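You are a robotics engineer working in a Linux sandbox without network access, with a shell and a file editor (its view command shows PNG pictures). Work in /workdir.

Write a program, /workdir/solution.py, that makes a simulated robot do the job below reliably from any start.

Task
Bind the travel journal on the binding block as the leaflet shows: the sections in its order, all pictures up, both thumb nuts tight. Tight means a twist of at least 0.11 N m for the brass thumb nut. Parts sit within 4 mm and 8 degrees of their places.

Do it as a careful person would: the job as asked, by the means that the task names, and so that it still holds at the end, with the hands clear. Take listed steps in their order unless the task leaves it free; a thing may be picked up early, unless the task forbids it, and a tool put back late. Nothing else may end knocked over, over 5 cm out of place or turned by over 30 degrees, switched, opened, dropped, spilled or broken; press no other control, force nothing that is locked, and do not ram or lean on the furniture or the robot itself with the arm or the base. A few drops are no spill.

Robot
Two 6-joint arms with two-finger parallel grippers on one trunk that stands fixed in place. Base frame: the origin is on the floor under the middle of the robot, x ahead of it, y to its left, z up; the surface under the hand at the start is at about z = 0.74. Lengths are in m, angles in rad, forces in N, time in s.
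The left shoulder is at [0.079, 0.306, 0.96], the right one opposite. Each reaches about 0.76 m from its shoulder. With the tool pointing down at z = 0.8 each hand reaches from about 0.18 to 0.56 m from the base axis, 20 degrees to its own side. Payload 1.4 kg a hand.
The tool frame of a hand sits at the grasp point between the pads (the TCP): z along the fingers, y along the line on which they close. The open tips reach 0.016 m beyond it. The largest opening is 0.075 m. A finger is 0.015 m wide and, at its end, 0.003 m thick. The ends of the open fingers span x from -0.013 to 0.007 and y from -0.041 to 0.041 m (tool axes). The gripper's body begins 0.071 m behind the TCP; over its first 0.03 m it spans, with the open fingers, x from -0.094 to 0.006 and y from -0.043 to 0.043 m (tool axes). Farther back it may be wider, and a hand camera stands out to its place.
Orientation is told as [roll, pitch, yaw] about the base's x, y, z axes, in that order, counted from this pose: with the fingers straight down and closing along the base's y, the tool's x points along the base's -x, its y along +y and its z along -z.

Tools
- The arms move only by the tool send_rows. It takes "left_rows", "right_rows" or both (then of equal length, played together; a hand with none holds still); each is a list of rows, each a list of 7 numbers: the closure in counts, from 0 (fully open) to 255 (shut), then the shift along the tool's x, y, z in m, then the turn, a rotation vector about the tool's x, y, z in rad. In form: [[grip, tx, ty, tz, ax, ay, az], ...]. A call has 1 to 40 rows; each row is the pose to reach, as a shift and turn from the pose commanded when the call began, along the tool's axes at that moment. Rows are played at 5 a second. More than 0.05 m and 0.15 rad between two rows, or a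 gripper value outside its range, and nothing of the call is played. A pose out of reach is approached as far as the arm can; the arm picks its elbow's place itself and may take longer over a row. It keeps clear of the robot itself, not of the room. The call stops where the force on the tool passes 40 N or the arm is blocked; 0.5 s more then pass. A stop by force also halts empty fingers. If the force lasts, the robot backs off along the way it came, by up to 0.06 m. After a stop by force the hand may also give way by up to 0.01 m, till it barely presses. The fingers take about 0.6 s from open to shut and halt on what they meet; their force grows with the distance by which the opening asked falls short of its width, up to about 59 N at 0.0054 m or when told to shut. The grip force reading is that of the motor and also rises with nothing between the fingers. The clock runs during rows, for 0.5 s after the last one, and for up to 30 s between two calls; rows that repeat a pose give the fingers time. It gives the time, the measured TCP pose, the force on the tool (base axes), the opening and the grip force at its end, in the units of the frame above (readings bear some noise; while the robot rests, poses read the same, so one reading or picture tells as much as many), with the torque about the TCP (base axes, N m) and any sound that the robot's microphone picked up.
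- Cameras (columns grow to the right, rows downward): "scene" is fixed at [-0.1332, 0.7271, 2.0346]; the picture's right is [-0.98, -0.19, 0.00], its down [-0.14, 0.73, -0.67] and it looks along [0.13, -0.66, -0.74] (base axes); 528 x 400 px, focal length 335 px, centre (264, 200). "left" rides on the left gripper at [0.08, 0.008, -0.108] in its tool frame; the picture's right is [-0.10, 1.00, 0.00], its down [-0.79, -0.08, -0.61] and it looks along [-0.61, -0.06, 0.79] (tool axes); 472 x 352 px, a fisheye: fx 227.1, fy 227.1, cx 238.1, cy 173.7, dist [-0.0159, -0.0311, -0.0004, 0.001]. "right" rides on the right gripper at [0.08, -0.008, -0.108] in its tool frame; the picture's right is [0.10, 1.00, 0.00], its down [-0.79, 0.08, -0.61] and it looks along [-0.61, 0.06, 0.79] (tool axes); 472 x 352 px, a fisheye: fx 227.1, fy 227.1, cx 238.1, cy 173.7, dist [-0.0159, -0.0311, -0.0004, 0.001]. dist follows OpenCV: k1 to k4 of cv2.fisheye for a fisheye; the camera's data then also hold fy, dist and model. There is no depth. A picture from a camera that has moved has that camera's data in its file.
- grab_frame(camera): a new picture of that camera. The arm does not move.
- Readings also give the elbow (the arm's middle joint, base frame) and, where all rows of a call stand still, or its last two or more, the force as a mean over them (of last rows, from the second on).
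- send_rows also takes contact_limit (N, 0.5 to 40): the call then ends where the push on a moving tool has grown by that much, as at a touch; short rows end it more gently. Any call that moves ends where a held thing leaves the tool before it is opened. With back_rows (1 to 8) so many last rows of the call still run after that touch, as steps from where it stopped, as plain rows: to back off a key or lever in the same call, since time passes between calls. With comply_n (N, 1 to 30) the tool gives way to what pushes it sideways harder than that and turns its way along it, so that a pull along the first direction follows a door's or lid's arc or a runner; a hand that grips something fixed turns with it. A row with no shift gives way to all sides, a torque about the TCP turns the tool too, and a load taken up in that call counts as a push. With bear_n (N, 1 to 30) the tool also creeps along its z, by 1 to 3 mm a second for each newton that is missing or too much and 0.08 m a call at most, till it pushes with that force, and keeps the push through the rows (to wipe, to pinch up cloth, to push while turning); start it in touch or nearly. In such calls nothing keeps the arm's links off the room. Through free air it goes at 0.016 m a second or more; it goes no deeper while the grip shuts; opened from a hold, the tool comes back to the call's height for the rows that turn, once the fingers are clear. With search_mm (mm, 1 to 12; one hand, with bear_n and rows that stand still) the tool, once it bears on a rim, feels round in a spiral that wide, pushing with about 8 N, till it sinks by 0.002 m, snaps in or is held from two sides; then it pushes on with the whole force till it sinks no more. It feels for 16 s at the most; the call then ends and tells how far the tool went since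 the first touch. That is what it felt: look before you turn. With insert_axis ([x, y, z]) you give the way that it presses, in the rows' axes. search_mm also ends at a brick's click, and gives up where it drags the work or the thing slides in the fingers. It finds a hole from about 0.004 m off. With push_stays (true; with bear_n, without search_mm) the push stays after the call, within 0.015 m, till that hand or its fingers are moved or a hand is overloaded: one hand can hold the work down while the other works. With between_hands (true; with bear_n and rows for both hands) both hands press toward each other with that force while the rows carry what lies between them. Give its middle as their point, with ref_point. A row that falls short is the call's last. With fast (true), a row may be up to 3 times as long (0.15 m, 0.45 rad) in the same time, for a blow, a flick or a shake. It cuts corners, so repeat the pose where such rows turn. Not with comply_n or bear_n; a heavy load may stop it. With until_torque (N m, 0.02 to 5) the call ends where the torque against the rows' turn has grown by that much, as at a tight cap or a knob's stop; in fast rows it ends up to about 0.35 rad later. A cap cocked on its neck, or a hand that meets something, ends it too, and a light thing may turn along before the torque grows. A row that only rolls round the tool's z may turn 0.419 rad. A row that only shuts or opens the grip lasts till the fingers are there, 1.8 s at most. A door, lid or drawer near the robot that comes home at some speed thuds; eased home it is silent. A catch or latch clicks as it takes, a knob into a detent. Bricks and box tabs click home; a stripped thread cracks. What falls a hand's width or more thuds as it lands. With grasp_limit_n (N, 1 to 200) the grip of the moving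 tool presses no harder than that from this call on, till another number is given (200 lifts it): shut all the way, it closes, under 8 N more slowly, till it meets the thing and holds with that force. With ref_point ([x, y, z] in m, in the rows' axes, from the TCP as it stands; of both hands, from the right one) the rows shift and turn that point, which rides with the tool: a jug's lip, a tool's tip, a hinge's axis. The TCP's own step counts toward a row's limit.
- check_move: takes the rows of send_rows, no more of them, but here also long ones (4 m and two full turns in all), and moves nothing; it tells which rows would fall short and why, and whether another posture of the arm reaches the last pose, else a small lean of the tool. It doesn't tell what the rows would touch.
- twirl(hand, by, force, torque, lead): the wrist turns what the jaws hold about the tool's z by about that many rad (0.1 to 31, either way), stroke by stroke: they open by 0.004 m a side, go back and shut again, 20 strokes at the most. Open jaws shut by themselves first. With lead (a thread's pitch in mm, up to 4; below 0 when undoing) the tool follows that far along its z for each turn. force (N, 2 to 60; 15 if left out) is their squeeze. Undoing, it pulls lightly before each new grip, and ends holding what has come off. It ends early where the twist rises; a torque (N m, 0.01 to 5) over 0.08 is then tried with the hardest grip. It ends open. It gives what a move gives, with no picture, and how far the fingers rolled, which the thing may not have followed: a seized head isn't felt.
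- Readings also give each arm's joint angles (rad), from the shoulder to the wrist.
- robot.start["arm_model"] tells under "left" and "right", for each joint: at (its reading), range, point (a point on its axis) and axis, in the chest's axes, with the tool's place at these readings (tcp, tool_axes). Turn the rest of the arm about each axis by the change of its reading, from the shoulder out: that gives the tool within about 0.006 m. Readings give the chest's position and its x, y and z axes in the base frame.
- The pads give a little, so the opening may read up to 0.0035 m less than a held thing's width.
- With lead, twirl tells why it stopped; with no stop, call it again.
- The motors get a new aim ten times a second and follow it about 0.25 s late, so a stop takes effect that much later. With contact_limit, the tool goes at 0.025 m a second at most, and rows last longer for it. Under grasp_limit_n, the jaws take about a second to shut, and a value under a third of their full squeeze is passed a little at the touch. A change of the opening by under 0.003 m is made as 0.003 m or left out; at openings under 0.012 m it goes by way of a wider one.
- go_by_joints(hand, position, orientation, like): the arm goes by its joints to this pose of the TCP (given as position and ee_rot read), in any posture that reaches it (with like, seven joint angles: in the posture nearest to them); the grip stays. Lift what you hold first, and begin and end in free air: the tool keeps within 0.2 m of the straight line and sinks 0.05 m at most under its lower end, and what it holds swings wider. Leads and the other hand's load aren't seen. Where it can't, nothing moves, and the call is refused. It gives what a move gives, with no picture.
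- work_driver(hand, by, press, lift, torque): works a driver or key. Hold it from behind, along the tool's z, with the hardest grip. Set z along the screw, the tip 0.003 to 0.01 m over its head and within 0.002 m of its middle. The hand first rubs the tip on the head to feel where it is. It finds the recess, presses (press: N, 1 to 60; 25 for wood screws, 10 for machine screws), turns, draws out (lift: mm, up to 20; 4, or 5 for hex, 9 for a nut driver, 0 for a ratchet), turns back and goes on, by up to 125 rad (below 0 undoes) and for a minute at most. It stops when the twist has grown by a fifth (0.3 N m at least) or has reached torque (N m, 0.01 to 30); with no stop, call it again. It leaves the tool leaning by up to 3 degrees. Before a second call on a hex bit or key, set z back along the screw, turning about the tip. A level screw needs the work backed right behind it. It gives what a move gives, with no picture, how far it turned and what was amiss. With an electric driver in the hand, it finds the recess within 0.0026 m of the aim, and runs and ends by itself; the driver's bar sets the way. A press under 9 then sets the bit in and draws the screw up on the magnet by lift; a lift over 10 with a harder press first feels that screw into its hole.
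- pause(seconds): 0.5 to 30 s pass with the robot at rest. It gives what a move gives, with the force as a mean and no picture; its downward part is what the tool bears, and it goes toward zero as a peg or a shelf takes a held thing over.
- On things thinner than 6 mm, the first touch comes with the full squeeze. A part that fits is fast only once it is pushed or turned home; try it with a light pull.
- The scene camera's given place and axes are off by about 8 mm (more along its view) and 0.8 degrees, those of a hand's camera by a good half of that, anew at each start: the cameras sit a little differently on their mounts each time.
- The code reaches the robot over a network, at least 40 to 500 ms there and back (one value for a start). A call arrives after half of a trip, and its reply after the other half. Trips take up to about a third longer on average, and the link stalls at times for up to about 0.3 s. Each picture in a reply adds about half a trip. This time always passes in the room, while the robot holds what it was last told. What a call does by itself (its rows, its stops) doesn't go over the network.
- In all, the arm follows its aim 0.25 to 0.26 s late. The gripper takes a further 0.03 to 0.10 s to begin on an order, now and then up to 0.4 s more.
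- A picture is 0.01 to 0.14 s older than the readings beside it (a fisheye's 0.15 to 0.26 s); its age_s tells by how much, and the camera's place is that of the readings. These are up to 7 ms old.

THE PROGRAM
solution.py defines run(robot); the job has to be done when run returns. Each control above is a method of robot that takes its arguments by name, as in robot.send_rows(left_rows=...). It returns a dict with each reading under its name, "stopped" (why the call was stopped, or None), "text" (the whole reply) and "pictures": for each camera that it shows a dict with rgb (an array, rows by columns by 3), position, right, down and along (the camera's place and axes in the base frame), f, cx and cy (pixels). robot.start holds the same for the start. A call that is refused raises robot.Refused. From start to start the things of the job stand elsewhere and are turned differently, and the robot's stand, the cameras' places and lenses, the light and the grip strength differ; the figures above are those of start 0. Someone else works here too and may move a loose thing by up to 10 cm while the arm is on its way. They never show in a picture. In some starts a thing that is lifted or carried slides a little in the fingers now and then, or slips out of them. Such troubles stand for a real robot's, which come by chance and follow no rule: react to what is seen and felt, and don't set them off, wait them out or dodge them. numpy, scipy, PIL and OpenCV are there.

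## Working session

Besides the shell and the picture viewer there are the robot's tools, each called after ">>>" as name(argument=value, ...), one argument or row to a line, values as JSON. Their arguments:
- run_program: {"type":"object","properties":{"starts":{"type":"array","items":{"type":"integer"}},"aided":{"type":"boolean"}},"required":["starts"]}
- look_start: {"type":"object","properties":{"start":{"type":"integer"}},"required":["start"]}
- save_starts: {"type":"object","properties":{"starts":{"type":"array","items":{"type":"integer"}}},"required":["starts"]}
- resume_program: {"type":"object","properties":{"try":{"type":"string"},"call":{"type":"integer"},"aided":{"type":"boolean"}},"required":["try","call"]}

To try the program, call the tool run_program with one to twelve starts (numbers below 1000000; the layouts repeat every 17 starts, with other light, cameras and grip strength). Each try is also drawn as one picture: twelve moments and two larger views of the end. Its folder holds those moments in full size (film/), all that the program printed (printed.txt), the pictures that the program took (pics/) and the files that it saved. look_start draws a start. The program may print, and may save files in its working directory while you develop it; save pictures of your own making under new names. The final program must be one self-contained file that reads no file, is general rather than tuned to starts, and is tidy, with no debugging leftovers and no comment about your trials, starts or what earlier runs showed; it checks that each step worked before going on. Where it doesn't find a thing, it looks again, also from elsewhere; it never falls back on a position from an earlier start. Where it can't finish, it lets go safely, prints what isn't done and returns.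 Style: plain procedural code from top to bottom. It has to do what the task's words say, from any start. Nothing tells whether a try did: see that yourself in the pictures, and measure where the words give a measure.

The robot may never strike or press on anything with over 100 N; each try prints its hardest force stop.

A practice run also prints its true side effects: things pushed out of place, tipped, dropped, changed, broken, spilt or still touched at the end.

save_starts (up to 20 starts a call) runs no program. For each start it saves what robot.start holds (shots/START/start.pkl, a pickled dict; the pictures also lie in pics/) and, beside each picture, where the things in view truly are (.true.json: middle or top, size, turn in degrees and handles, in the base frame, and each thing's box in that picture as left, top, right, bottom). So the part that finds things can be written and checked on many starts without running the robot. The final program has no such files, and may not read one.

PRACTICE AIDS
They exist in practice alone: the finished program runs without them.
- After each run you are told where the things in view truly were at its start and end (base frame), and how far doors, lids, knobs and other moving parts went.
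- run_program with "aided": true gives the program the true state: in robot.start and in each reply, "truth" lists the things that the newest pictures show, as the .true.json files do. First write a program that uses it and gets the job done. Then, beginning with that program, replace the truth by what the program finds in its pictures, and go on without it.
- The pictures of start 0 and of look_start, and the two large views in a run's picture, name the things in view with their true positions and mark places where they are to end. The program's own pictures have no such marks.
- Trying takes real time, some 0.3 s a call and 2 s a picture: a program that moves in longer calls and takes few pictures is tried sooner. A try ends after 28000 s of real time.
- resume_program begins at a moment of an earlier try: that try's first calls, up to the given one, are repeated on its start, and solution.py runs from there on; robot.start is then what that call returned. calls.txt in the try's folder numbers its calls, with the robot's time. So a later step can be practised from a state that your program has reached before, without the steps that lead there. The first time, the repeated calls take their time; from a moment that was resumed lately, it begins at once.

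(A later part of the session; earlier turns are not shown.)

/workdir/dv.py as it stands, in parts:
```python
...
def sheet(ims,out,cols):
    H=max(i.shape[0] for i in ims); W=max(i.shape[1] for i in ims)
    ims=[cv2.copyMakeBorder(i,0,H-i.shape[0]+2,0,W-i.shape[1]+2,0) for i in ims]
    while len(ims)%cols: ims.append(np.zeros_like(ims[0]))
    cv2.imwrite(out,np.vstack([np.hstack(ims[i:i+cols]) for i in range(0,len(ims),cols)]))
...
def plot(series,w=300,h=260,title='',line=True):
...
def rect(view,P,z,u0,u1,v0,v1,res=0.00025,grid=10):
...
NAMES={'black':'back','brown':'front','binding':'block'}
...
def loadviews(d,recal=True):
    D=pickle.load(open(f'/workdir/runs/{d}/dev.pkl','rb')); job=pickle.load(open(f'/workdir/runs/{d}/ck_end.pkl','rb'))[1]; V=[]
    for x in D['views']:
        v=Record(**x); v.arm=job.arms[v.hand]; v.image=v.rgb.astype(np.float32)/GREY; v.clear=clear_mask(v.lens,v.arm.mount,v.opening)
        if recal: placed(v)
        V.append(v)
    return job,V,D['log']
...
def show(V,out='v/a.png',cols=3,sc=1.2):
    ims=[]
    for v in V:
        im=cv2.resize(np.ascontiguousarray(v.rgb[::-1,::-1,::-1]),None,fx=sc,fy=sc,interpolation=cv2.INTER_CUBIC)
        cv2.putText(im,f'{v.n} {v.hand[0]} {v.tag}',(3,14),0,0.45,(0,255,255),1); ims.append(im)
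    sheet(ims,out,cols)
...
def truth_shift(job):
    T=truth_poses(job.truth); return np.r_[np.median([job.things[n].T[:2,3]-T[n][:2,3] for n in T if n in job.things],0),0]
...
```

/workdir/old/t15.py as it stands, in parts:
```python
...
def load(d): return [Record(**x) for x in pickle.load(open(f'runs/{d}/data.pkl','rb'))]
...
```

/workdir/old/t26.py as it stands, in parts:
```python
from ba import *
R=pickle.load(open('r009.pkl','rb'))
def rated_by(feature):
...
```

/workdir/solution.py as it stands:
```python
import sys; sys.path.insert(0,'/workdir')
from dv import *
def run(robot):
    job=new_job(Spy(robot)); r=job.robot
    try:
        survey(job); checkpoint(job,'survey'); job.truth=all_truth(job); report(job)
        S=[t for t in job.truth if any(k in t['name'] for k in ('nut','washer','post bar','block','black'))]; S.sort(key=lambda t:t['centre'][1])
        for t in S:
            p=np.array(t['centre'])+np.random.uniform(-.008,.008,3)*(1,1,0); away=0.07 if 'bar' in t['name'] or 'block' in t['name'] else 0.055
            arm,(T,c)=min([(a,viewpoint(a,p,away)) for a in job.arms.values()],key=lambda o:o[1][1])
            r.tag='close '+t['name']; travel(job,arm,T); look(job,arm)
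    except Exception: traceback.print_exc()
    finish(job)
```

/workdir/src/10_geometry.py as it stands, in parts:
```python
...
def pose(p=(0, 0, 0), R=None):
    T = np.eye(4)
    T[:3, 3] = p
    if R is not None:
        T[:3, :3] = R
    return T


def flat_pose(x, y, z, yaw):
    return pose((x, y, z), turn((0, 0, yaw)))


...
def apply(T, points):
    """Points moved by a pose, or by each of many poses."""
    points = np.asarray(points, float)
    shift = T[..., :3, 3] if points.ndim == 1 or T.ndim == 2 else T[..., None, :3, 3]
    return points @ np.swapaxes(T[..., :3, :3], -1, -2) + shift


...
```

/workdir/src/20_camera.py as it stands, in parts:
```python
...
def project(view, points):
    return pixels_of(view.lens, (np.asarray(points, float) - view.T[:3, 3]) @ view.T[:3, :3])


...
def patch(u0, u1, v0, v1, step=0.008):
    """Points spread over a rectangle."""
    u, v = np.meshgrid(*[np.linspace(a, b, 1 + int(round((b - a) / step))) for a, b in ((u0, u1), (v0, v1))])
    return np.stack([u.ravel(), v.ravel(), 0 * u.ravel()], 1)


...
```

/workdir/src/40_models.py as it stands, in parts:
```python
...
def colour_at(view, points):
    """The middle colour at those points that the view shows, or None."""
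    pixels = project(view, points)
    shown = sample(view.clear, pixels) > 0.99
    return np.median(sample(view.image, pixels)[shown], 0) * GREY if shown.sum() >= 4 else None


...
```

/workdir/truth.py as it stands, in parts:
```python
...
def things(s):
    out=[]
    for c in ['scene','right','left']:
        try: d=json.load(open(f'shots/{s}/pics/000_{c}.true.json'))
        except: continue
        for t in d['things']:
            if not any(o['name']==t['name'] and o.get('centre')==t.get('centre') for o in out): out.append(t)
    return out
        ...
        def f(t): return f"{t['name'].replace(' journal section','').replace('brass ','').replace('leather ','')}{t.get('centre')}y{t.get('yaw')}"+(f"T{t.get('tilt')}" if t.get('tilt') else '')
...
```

```bash
cd /workdir; ls runs; cat runs/014_start6/solution.py; echo ------; cat runs/015_start6/solution.py; echo -----; cat runs/017_start6/solution.py; echo ----; cat runs/018_start6/solution.py
```

```text
002_start0
003_start11
004_start0
005_start1
005_start11
005_start4
005_start6
006_start0
006_start1
006_start2
006_start3
006_start4
006_start5
006_start6
006_start7
006_start8
007_start1
007_start14
007_start6
008_start17
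008_start18
008_start19
008_start20
009_start1
009_start11
009_start4
009_start6
010_start6
011_start6
012_start6
013_start6
014_start6
015_start6
016_start6
017_start6
018_start6
019_start34
019_start36
019_start37
019_start39
019_start41
019_start42
019_start43
019_start44
019_start46
019_start47
019_start48
019_start50
import sys; sys.path.insert(0,'/workdir')
from dv import *
def tr(job,key):
    print('   truth',[(t['name'][:9],t['centre'],t.get('yaw'),t.get('tilt')) for t in job.robot.truth if any(k in t['name'] for k in key.split())])
def see_posts(job,v):
    w=past_load(v); f=fit_outline(w,job.things['front'].T,outline_of('front'),[.004,.004,.002,.006,.006,.03],(8,5,3,2,2)); g=f.T@pose((-0.073,0,-0.043))
    p=fit_outline(w,g,lambda eye:post_edges(eye,0.046),[.0005,.0005,.0003,.003,.003,.01],(3,2,2)); print('   posts',round(f.support,2),round(f.seen,2),round(p.support,2),difference(p.T,g)[:3]*1e3,mm(p.T)); return p.T
def thread(job,arm,k,goal,half,depth):
    travel(job,arm,hold_at(arm,pose(np.r_[goal[:2,3],0.826+half+0.012],goal[:3,:3])),0.835)
    for off in (0,0.0025,-0.0025,0.005,-0.005):
        v=look(job,arm); see_held(job,v); tip=apply(see_posts(job,v),(0,POST_Y*(1-2*k),POST_TOP)); back=unit((v.T[:3,3]-tip)*(1,1,0))
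        goal=pose(tip+off*back,goal[:3,:3]); T=hold_at(arm,shifted(goal,UP*(half+0.002))); move(job,arm,T,speed=0.02); settle(job,arm,T,arm.held.T[:3,3],(0.0006,0.0015,0.04,0.1),3); print('settled',difference(tool_of(arm),T)*1e3); look(job,arm)
        T=hold_at(arm,shifted(goal,UP*(half-depth))); move(job,arm,T,speed=0.012); e=difference(tool_of(arm),T); print('down',e*1e3); see_held(job,look(job,arm))
        if e[2]<0.003: return goal
        move(job,arm,hold_at(arm,shifted(goal,UP*(half+0.012))),speed=0.03)
def run(robot):
    job=restore(robot,'/workdir/runs/013_start6/ck_plates.pkl'); L,R=job.arms['left'],job.arms['right']; done=list(PAINTS); z=0.039
    try:
        ws=[t for t in job.truth if 'washer' in t['name']]; ns=[t for t in job.truth if 'nut' in t['name']]
        for k,t in enumerate(ws): job.things[f'{k} washer']=Record(T=pose((*t['centre'][:2],0.7585)))
        for k,t in enumerate(ns): job.things[f'{k} nut']=Record(T=pose((*t['centre'][:2],0.7465)))
        for k in range(2):
            name=f'{k} washer'; at=job.things['block'].T@pose(HOLES[k]+(0,0,z+0.006))
            plan=plan_move(job,name,job.things[name].T,ring_grasps(0.009,-0.006,(0,10,20,30)),[pose(at[:3,3],turn((0,0,a))) for a in np.arange(24)*np.pi/12],0.035,ignore=['block','bar','0 washer']+done); arm=plan.arm
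            print(name,arm.hand,plan.cost,pick(job,name,plan,15),job.robot.t)
            goal=thread(job,arm,k,plan.goal,0.0025,0.008)
            let_go(job,arm,0.028); look(job,arm); tr(job,'washer bar front')
        checkpoint(job,'washers')
        name='1 nut'; at=job.things['block'].T@pose(HOLES[1]+(0,0,z+0.0115))
        plan=plan_move(job,name,job.things[name].T,ring_grasps(NUT_RADIUS,-0.004,(0,)),[pose(at[:3,3],turn((0,0,a))) for a in np.arange(24)*np.pi/12],0.035,ignore=['block','bar','0 washer','1 washer']+done); arm=plan.arm
        print(name,arm.hand,plan.cost,pick(job,name,plan,15),job.robot.t); checkpoint(job,'nut')
        goal=thread(job,arm,1,plan.goal,0.0065,0.004); tr(job,'nut bar')
    except Exception: traceback.print_exc()
    finish(job)
------
import sys; sys.path.insert(0,'/workdir')
from dv import *
def tr(job,key):
    print('   truth',[(t['name'][:9],t['centre'],t.get('yaw'),t.get('tilt')) for t in job.robot.truth if any(k in t['name'] for k in key.split())])
def see_posts(job,v):
    w=past_load(v); f=fit_outline(w,job.things['front'].T,outline_of('front'),[.004,.004,.002,.006,.006,.03],(8,5,3,2,2)); g=f.T@pose((-0.073,0,-0.043))
    p=fit_outline(w,g,lambda eye:post_edges(eye,0.046),[.0005,.0005,.0003,.003,.003,.01],(3,2,2)); print('   posts',round(f.support,2),round(f.seen,2),round(p.support,2),difference(p.T,g)[:3]*1e3,mm(p.T)); return p.T
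def thread(job,arm,k,goal,half,depth):
    travel(job,arm,hold_at(arm,pose(np.r_[goal[:2,3],0.826+half+0.012],goal[:3,:3])),0.835)
    for off in (0,0.0025,-0.0025,0.005,-0.005):
        v=look(job,arm); see_held(job,v); tip=apply(see_posts(job,v),(0,POST_Y*(1-2*k),POST_TOP)); back=unit((v.T[:3,3]-tip)*(1,1,0))
        goal=pose(tip+off*back,goal[:3,:3]); T=hold_at(arm,shifted(goal,UP*(half+0.002))); move(job,arm,T,speed=0.02); settle(job,arm,T,arm.held.T[:3,3],(0.0006,0.0015,0.04,0.1),3); print('settled',difference(tool_of(arm),T)*1e3); look(job,arm)
        T=hold_at(arm,shifted(goal,UP*(half-depth))); move(job,arm,T,speed=0.012); e=difference(tool_of(arm),T); print('down',e*1e3); see_held(job,look(job,arm))
        if e[2]<0.003: return goal
        move(job,arm,hold_at(arm,shifted(goal,UP*(half+0.012))),speed=0.03)
def run(robot):
    job=restore(robot,'/workdir/runs/014_start6/ck_washers.pkl'); L,R=job.arms['left'],job.arms['right']; done=list(PAINTS); z=0.039
    try:
        name='1 nut'; at=job.things['block'].T@pose(HOLES[1]+(0,0,z+0.0115))
        plan=plan_move(job,name,job.things[name].T,ring_grasps(NUT_RADIUS,-0.004,(0,)),[pose(at[:3,3],turn((0,0,a))) for a in np.arange(24)*np.pi/12],0.035,ignore=['block','bar','0 washer','1 washer']+done); arm=plan.arm
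        print(name,arm.hand,plan.cost,pick(job,name,plan,15),job.robot.t); checkpoint(job,'nut')
        goal=thread(job,arm,1,plan.goal,0.0065,0.004); tr(job,'nut bar')
    except Exception: traceback.print_exc()
    finish(job)
-----
import sys; sys.path.insert(0,'/workdir')
from dv import *
def tr(job,key):
    return [(t['name'][:9],t['centre'],t.get('yaw')) for t in job.robot.truth if any(k in t['name'] for k in key.split()) and t['centre'][1]>0]
def spun(T,c,a): return pose(c)@pose(R=turn((0,0,a)))@pose(-np.array(c))@T
def run(robot):
    job=restore(robot,'/workdir/runs/016_start6/ck_on.pkl'); arm=L=job.arms['left']; r=job.robot
    try:
        G=arm.held.T.copy(); N=tool_of(arm)@G; c=N[:3,3].copy(); arm.held=None; print('G',G[:3,3]*1e3,mm(N),arm.q)
        base=pose(c,turn((0,0,yaw_of(tool_of(arm))-np.pi))@TOOL_DOWN)@pose(-G[:3,3])
        def at(a): return shifted(spun(base,base[:3,3]+base[:3,:3]@G[:3,3],a),c-(base[:3,3]+base[:3,:3]@G[:3,3]))
        a0=0.0; a1=arm.q[5]-1.9; hi=arm.q[5]+0.6
        def arc(a,b,rate): return [joints_at(arm,at(a+s*(b-a))) for s in eased(abs(b-a),rate)]
        A=yaw_of(tool_of(arm)); print('q at',[(a,joints_at(arm,at(a))) for a in (-1.2,0,1.2,2)])
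        lo,hi=-0.6,1.9
        follow(job,arm,arc(0,lo,0.1))
        for k in range(15):
            set_grip(job,arm,0.026,rows=3); follow(job,arm,arc(lo,hi,0.14))
            v=look(job,arm); f=fit_outline(v,pose(c),nut_outline,[.003,.003,.0003,.003,.003,1],(6,4,2.5,2)); d=f.T[:3,3]-c
            c[:2]=f.T[:2,3]; c[2]-=0.0004
            settle(job,arm,at(hi),G[:3,3],(0.001,0.001,0.03,0.1),2); e0=difference(tool_of(arm),at(hi))[:3]
            set_grip(job,arm,0,15,6); op=arm.opening; out=[]
            path=arc(hi,lo,0.14)
            for part in (path[:10],path[10:]):
                follow(job,arm,part,rest=1); out+=[np.round((tool_of(arm)@G)[:3,3]*1e3-c*1e3,1),round((joints_for('left',arm.command)-arm.q)[5]*1e3),r.last['left_ft_torque'][2]]
            print(k,round(r.t),round(f.support,2),d*1e3,e0*1e3,op,out,tr(job,'nut bar block'),r.last.get('sound'))
            checkpoint(job,f's{k}')
    except Exception: traceback.print_exc()
    finish(job)
----
import sys; sys.path.insert(0,'/workdir')
from dv import *
def tr(job,key):
    return [(t['centre'],t.get('yaw')) for t in job.robot.truth if any(k in t['name'] for k in key.split()) and t['centre'][1]>0]
def run(robot):
    job=restore(robot,'/workdir/runs/017_start6/ck_s14.pkl'); arm=L=job.arms['left']; r=job.robot
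    try:
        G=np.array([0.00127,0,0.010]); c=apply(tool_of(arm),G); Y=yaw_of(tool_of(arm))-np.pi+0.6; c[2]=0.8215
        def at(a): return pose(c,turn((0,0,Y+a))@TOOL_DOWN)@pose(-G)
        def arc(a,b,rate): return [joints_at(arm,at(a+s*(b-a))) for s in eased(abs(b-a),rate)]
        a=-0.6; hi=1.9
        for force in (15,15,25,40,59):
            set_grip(job,arm,0.026,rows=3); follow(job,arm,arc(a,hi,0.14)); a=hi
            v=look(job,arm); f=fit_outline(v,pose(c),nut_outline,[.003,.003,.0003,.003,.003,1],(6,4,2.5,2)); c[:2]=f.T[:2,3]; print(force,tr(job,'nut bar block'))
            settle(job,arm,at(hi),G,(0.001,0.001,0.03,0.1),2)
            set_grip(job,arm,0,force,6); out=[]
            for k in range(8 if force==15 else 4):
                b=a-(0.3 if force==15 else 0.12); follow(job,arm,arc(a,b,0.08),rest=2); a=b
                out.append((round((joints_for('left',arm.command)-arm.q)[5]*1e3),r.last['left_ft_torque'][2],r.last['left_gripper_force'],r.last.get('sound'))) 
            print('   ',out); checkpoint(job,f'f{force}')
        look(job,arm); print(tr(job,'nut bar block'))
    except Exception: traceback.print_exc()
    finish(job)
```

View /workdir/start0/pics/000_scene.png

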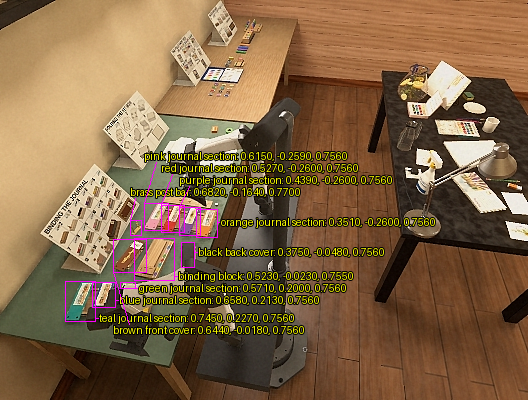

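```bash
cd /workdir; cat truth.py | head -40; ls shots | head -30; python - <<'E'
from dv import *
job,V,log=loadviews('019_start34')
for t in job.truth: print({k:v for k,v in t.items() if k!='box'})
E
```

```text
import json,glob
def things(s):
    out=[]
    for c in ['scene','right','left']:
        try: d=json.load(open(f'shots/{s}/pics/000_{c}.true.json'))
        except: continue
        for t in d['things']:
            if not any(o['name']==t['name'] and o.get('centre')==t.get('centre') for o in out): out.append(t)
    return out
if __name__=='__main__':
    import pickle
    for s in range(17):
        d=pickle.load(open(f'shots/{s}/start.pkl','rb'))
        print('==',s,d['left_position'],d['right_position'],d['pictures']['scene']['position'])
        T=things(s)
        def f(t): return f"{t['name'].replace(' journal section','').replace('brass ','').replace('leather ','')}{t.get('centre')}y{t.get('yaw')}"+(f"T{t.get('tilt')}" if t.get('tilt') else '')
        print('  ',' '.join(f(t) for t in sorted(T,key=lambda t:t['name'][::-1]) if t['name'].split()[0] not in ('red','purple','blue','green') and 'yaw' in t))
        print('  ',[t for t in T if 'yaw' not in t])
0
1
10
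11
12
13
14
15
16
2
3
4
5
6
7
8
9
{'name': 'binding block', 'centre': [0.523, -0.023, 0.755], 'size': [0.204, 0.1, 0.03], 'yaw': -92.0, 'tilt': 0, 'foot_top_z': [0.74, 0.77]}
{'name': 'brass post bar', 'centre': [0.682, -0.164, 0.77], 'size': [0.018, 0.054, 0.059], 'yaw': 166.0, 'tilt': 0, 'foot_top_z': [0.74, 0.799]}
{'name': 'black back cover', 'centre': [0.375, -0.048, 0.756], 'size': [0.17, 0.056, 0.004], 'yaw': -72.0, 'tilt': 0, 'foot_top_z': [0.754, 0.757]}
{'name': 'purple journal section', 'centre': [0.439, -0.26, 0.756], 'size': [0.17, 0.056, 0.004], 'yaw': -90.0, 'tilt': 0, 'foot_top_z': [0.754, 0.758]}
{'name': 'yellow journal section', 'centre': [0.484, 0.186, 0.756], 'size': [0.17, 0.056, 0.004], 'yaw': -81.0, 'tilt': 0, 'foot_top_z': [0.754, 0.758]}
{'name': 'teal journal section', 'centre': [0.745, 0.227, 0.756], 'size': [0.17, 0.056, 0.004], 'yaw': -81.0, 'tilt': 0, 'foot_top_z': [0.754, 0.758]}
{'name': 'red journal section', 'centre': [0.527, -0.26, 0.756], 'size': [0.17, 0.056, 0.004], 'yaw': -90.0, 'tilt': 0, 'foot_top_z': [0.754, 0.758]}
{'name': 'green journal section', 'centre': [0.571, 0.2, 0.756], 'size': [0.17, 0.056, 0.004], 'yaw': -81.0, 'tilt': 0, 'foot_top_z': [0.754, 0.758]}
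{'name': 'pink journal section', 'centre': [0.615, -0.259, 0.756], 'size': [0.17, 0.056, 0.004], 'yaw': -90.0, 'tilt': 0, 'foot_top_z': [0.754, 0.758]}
{'name': 'blue journal section', 'centre': [0.658, 0.213, 0.756], 'size': [0.17, 0.056, 0.004], 'yaw': -81.0, 'tilt': 0, 'foot_top_z': [0.754, 0.758]}
{'name': 'orange journal section', 'centre': [0.351, -0.26, 0.756], 'size': [0.17, 0.056, 0.004], 'yaw': -90.0, 'tilt': 0, 'foot_top_z': [0.754, 0.758]}
{'name': 'brown front cover', 'centre': [0.644, -0.018, 0.756], 'size': [0.17, 0.056, 0.004], 'yaw': -100.0, 'tilt': 0, 'foot_top_z': [0.754, 0.757]}
{'name': 'leather washer', 'centre': [0.485, -0.388, 0.758], 'size': [0.018, 0.018, 0.005], 'yaw': 90.0, 'tilt': 0, 'foot_top_z': [0.756, 0.761]}
{'name': 'leather washer', 'centre': [0.535, -0.388, 0.758], 'size': [0.018, 0.018, 0.005], 'yaw': 90.0, 'tilt': 0, 'foot_top_z': [0.756, 0.761]}
{'name': 'brass thumb nut', 'centre': [0.52, -0.454, 0.746], 'size': [0.016, 0.015, 0.013], 'yaw': -93.0, 'tilt': 0, 'foot_top_z': [0.74, 0.753]}
{'name': 'brass thumb nut', 'centre': [0.338, -0.392, 0.746], 'size': [0.016, 0.015, 0.013], 'yaw': -54.0, 'tilt': 0, 'foot_top_z': [0.74, 0.753]}
{'name': 'drying rest', 'centre': [0.483, -0.26, 0.747], 'size': [0.124, 0.33, 0.014], 'yaw': -90.0, 'tilt': 0, 'foot_top_z': [0.74, 0.754]}
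{'name': 'fittings board', 'centre': [0.495, -0.388, 0.749], 'size': [0.05, 0.26, 0.019], 'yaw': -90.0, 'tilt': 0, 'foot_top_z': [0.74, 0.759]}
{'name': 'drying rest', 'centre': [0.375, -0.048, 0.747], 'size': [0.124, 0.068, 0.014], 'yaw': -72.0, 'tilt': 0, 'foot_top_z': [0.74, 0.754]}
{'name': 'red paint tube', 'centre': [0.425, -0.549, 0.75], 'size': [0.087, 0.029, 0.019], 'yaw': -82.0, 'tilt': 0, 'foot_top_z': [0.74, 0.759]}
{'name': 'yellow paint tube', 'centre': [0.5, -0.549, 0.75], 'size': [0.087, 0.029, 0.019], 'yaw': -96.0, 'tilt': 0, 'foot_top_z': [0.74, 0.759]}
{'name': 'blue paint tube', 'centre': [0.575, -0.549, 0.75], 'size': [0.087, 0.029, 0.019], 'yaw': -86.0, 'tilt': 0, 'foot_top_z': [0.74, 0.759]}
{'name': 'drying rest', 'centre': [0.614, 0.206, 0.747], 'size': [0.124, 0.33, 0.014], 'yaw': -81.0, 'tilt': 0, 'foot_top_z': [0.74, 0.754]}
{'name': 'drying rest', 'centre': [0.644, -0.018, 0.747], 'size': [0.124, 0.068, 0.014], 'yaw': -100.0, 'tilt': 0, 'foot_top_z': [0.74, 0.754]}
```

```bash
cd /workdir; cat > lay.py <<'E'
from dv import *
import truth as TT
LAY={}
for s in (34,36,37,39,41,42,43,44,46,47,48,50):
    job=pickle.load(open(f'runs/019_start{s}/ck_end.pkl','rb'))[1]; LAY[s%17]=job.truth
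for s,(job,V) in pickle.load(open('r009.pkl','rb')).items(): LAY[s]=job.truth
LAY[15]=[t for t in TT.things(15) if 'centre' in t]
pickle.dump(LAY,open('lay.pkl','wb'))
ims=[]
for s in range(17):
    im=np.full((250,370,3),235,np.uint8); f=lambda p:(int(185-p[1]*300),int(265-p[0]*300))
    for t in sorted(LAY[s],key=lambda t:t['centre'][2]-(1 if 'rest' in t['name'] or 'board' in t['name'] else 0)):
        if 'yaw' not in t: continue
        T=flat_pose(*t['centre'],np.radians(t['yaw'])); a,b=np.array(t['size'][:2])/2
        n=t['name'].split()[0]; n=NAMES.get(n,n)
        col=PAINTS.get(n,(170,170,170)) if 'tube' not in t['name'] else (120,120,120)
        if 'brass' in t['name']: col=(0,0,0) if not t['tilt'] else (255,0,0)
        if 'washer' in t['name']: col=(255,255,255)
        if n=='block': col=(225,172,113)
        P=np.array([f(p) for p in apply(T,[(a,b,0),(a,-b,0),(-a,-b,0),(-a,b,0)])]); cv2.fillPoly(im,[P],tuple(min(int(c),255) for c in col[::-1]))
        if n in PAINTS or n=='block': cv2.circle(im,f(apply(T,(-0.073,0,0))),3,(255,255,255),-1)
    for y in (.3,-.3): cv2.circle(im,f((.06,y)),int(.49*300),(0,0,200),1)
    cv2.putText(im,str(s),(3,14),0,0.5,(0,0,0),1); ims.append(im)
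sheet(ims,'v/a.png',4)
E
python lay.py
```

```text
(no output)
```

View /workdir/v/a.png

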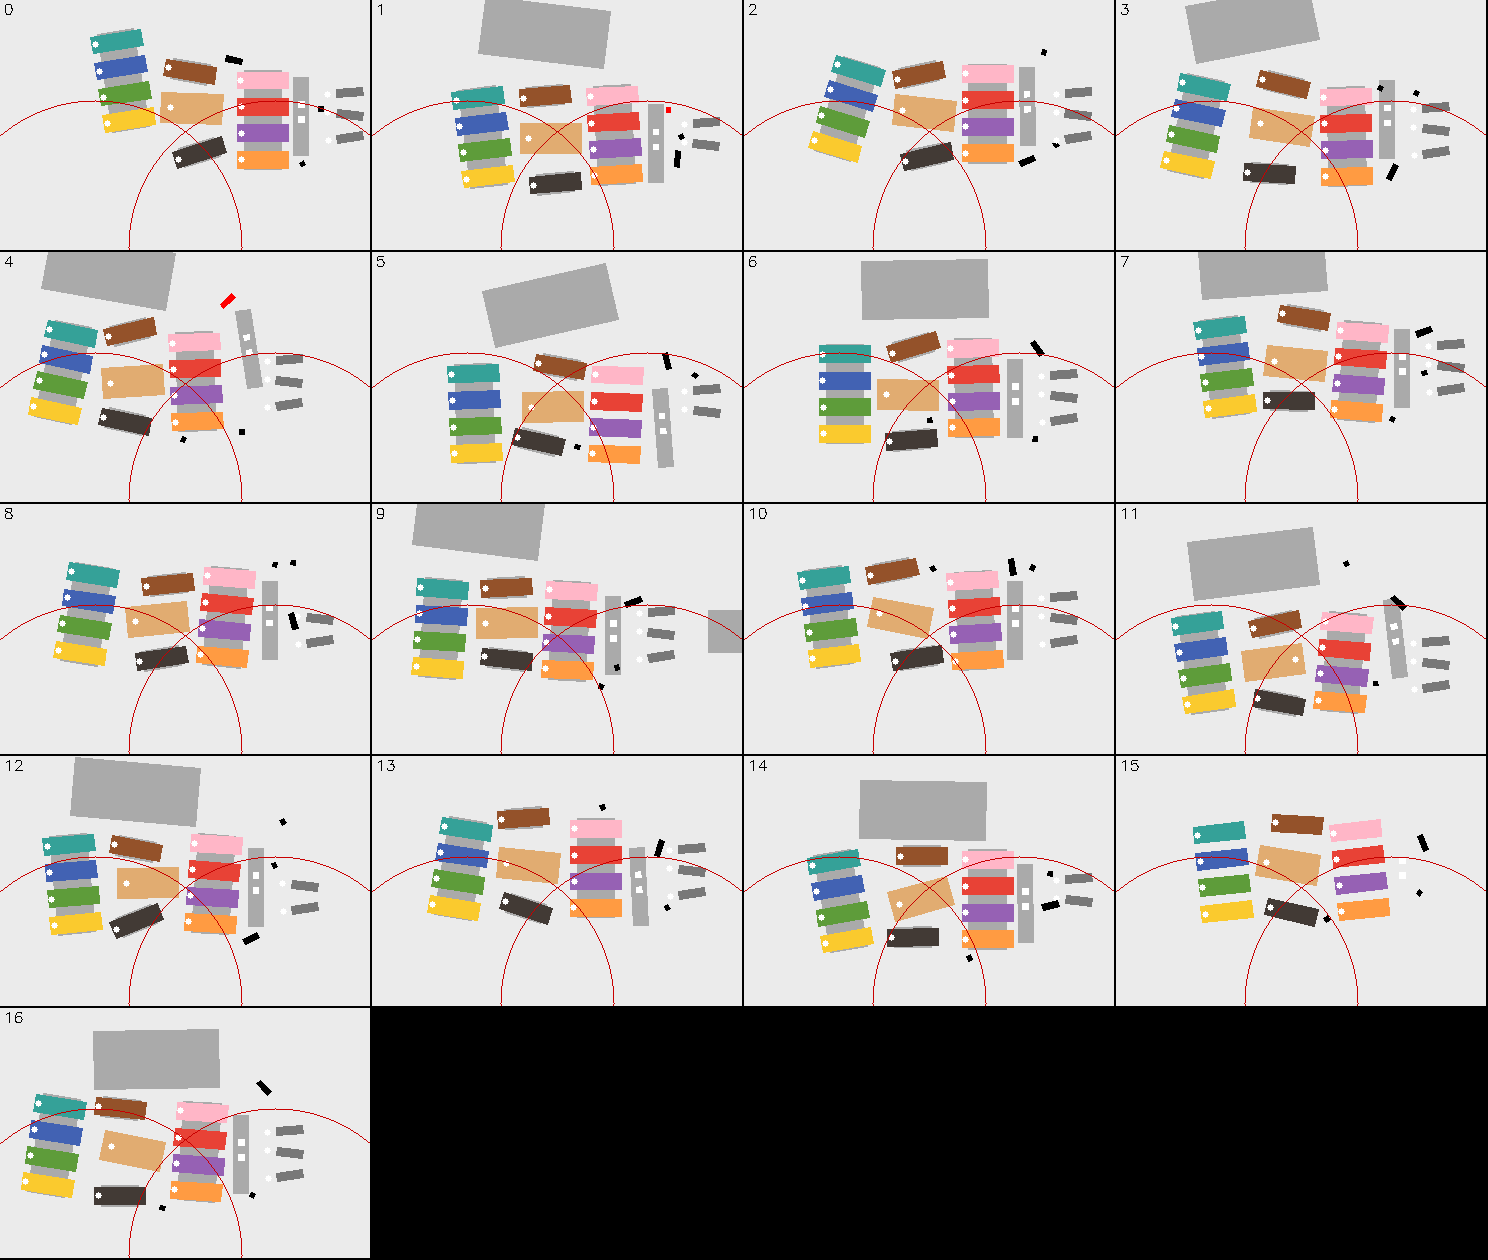

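```bash
cd /workdir; python - <<'E'
from dv import *
job,V,log=loadviews('019_start43')
print([(i,v.tag[:22],v.hand[0]) for i,v in enumerate(V)])
show([V[i] for i in (9,10,11,12,13,14)],cols=3,sc=1.05)
E
```

```text
[(0, 'learn_mount:', 'l'), (1, 'learn_mount:', 'r'), (2, 'survey:', 'l'), (3, 'survey:', 'l'), (4, 'survey:', 'l'), (5, 'survey:', 'l'), (6, 'survey:', 'l'), (7, 'survey:', 'l'), (8, 'survey:', 'l'), (9, 'survey:', 'r'), (10, 'survey:', 'r'), (11, 'survey:', 'r'), (12, 'survey:', 'r'), (13, 'survey:', 'r'), (14, 'survey:', 'r'), (15, 'survey:', 'r'), (16, 'run:close brass post b', 'r'), (17, 'run:close brass thumb ', 'r'), (18, 'run:close leather wash', 'r'), (19, 'run:close leather wash', 'r'), (20, 'run:close brass thumb ', 'r'), (21, 'run:close binding bloc', 'l'), (22, 'run:close black back c', 'l')]
```

View /workdir/v/a.png

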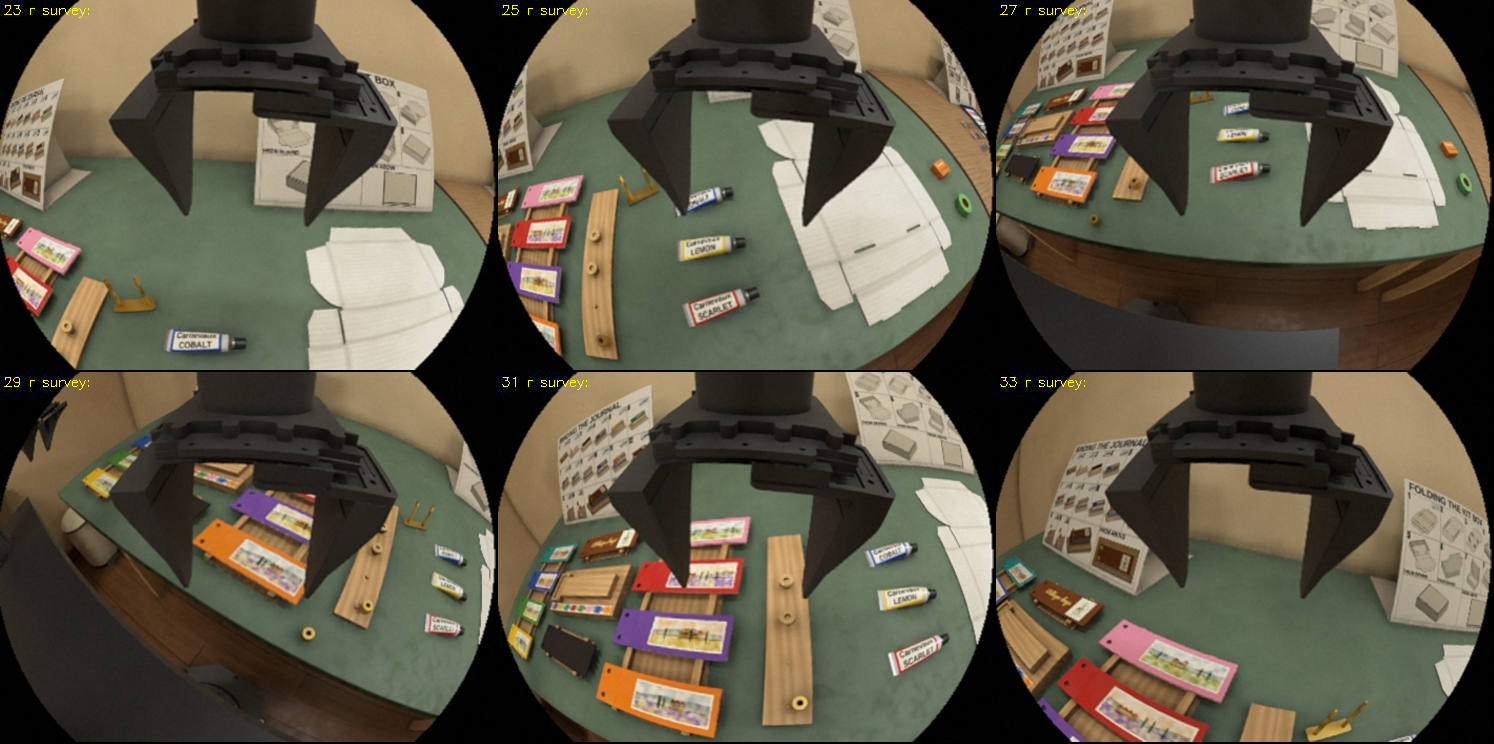

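```bash
cd /workdir; python - <<'E'
from dv import *
job,V,log=loadviews('019_start43')
show([V[i] for i in (16,17,18,20,21,22)],cols=3,sc=1.05)
E
```

```text
(no output)
```

View /workdir/v/a.png

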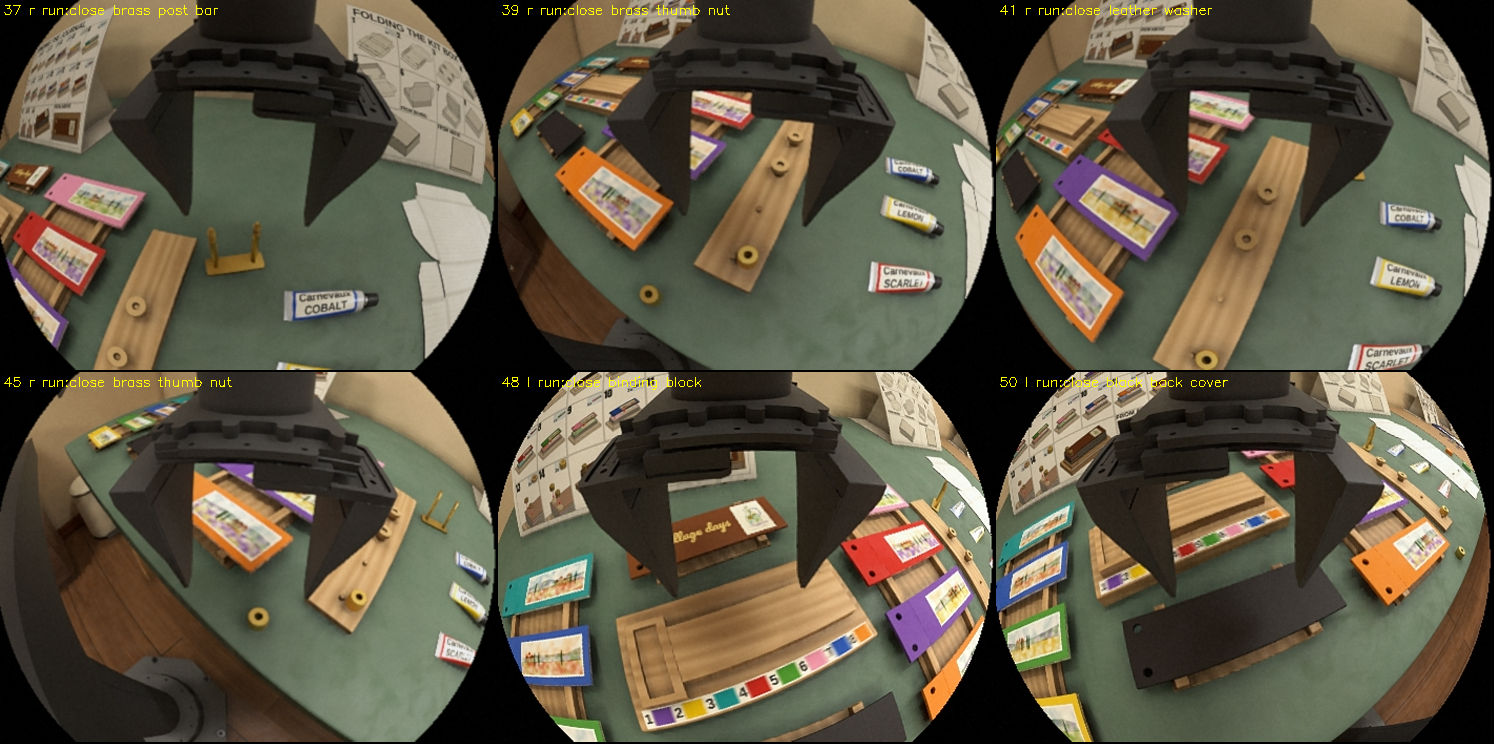

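```bash
cd /workdir; cat > data.py <<'E'
from dv import *
def alldata():
    D={}
    for s in (34,36,37,39,41,42,43,44,46,47,48,50):
        job,V,_=loadviews(f'019_start{s}'); D[s%17]=(job,V)
    for s,(job,V) in pickle.load(open('r009.pkl','rb')).items(): D[s]=(job,V)
    return dict(sorted(D.items()))
def smalls(job,v=None):
    sh=truth_shift(job); T=job.truth
    return [(t['name'].split()[-1],np.array(t['centre'])+sh,np.radians(t['yaw']),t['tilt']) for t in T if t['name'].split()[-1] in('nut','washer','bar','board')]
E
python - <<'E'
from data import *
D=alldata(); S={k:[] for k in ('bar','nut','washer','board','post')}
for s,(job,V) in D.items():
    for v in V:
        if not v.tag.startswith('survey'): continue
        for n,c,yaw,tilt in smalls(job):
            if tilt or np.linalg.norm(c-v.T[:3,3])>0.36: continue
            T=flat_pose(*c,yaw); a=np.arange(8)*np.pi/4; ring=np.stack([np.cos(a),np.sin(a),0*a],1)
            P={'bar':[('bar',patch(-.004,.004,-.01,.01,.004)+(0,0,-.026)),('post',[(0,y,z) for y in(.018,-.018) for z in(-.01,0,.01,.02)])],'nut':[('nut',ring*.005+(0,0,.0065))],'washer':[('washer',ring*.0062+(0,0,.0025))],'board':[('board',patch(-.018,.018,-.11,.11,.018))]}[n]
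            for k,p in P:
                col=colour_at(v,apply(T,p))
                if col is not None: S[k].append(col)
S={k:np.array(x) for k,x in S.items()}
a=plot([(x[:,1]/x[:,0],x[:,2]/x[:,0]) for x in S.values()],500,420,'G/R vs B/R bar blue,nut green,washer red,board purple,post orange',False)
b=plot([(x[:,0],x[:,2]/x[:,1]) for x in S.values()],500,420,'R vs B/G',False)
job,V,_=loadviews('013_start6'); j0=pickle.load(open('runs/009_start6/ck_survey.pkl','rb'))[1]
P=j0.things['back'].T; v=min(V,key=lambda v:np.linalg.norm(project(v,P[:3,3])-(236,110))); c=rect(v,pose(P[:3,3]*(1,1,0),P[:3,:3]),0.754,-.075,.075,-.06,.06,0.0003)
sheet([a,b,c],'v/a.png',3)
E
```

```text
(no output)
```

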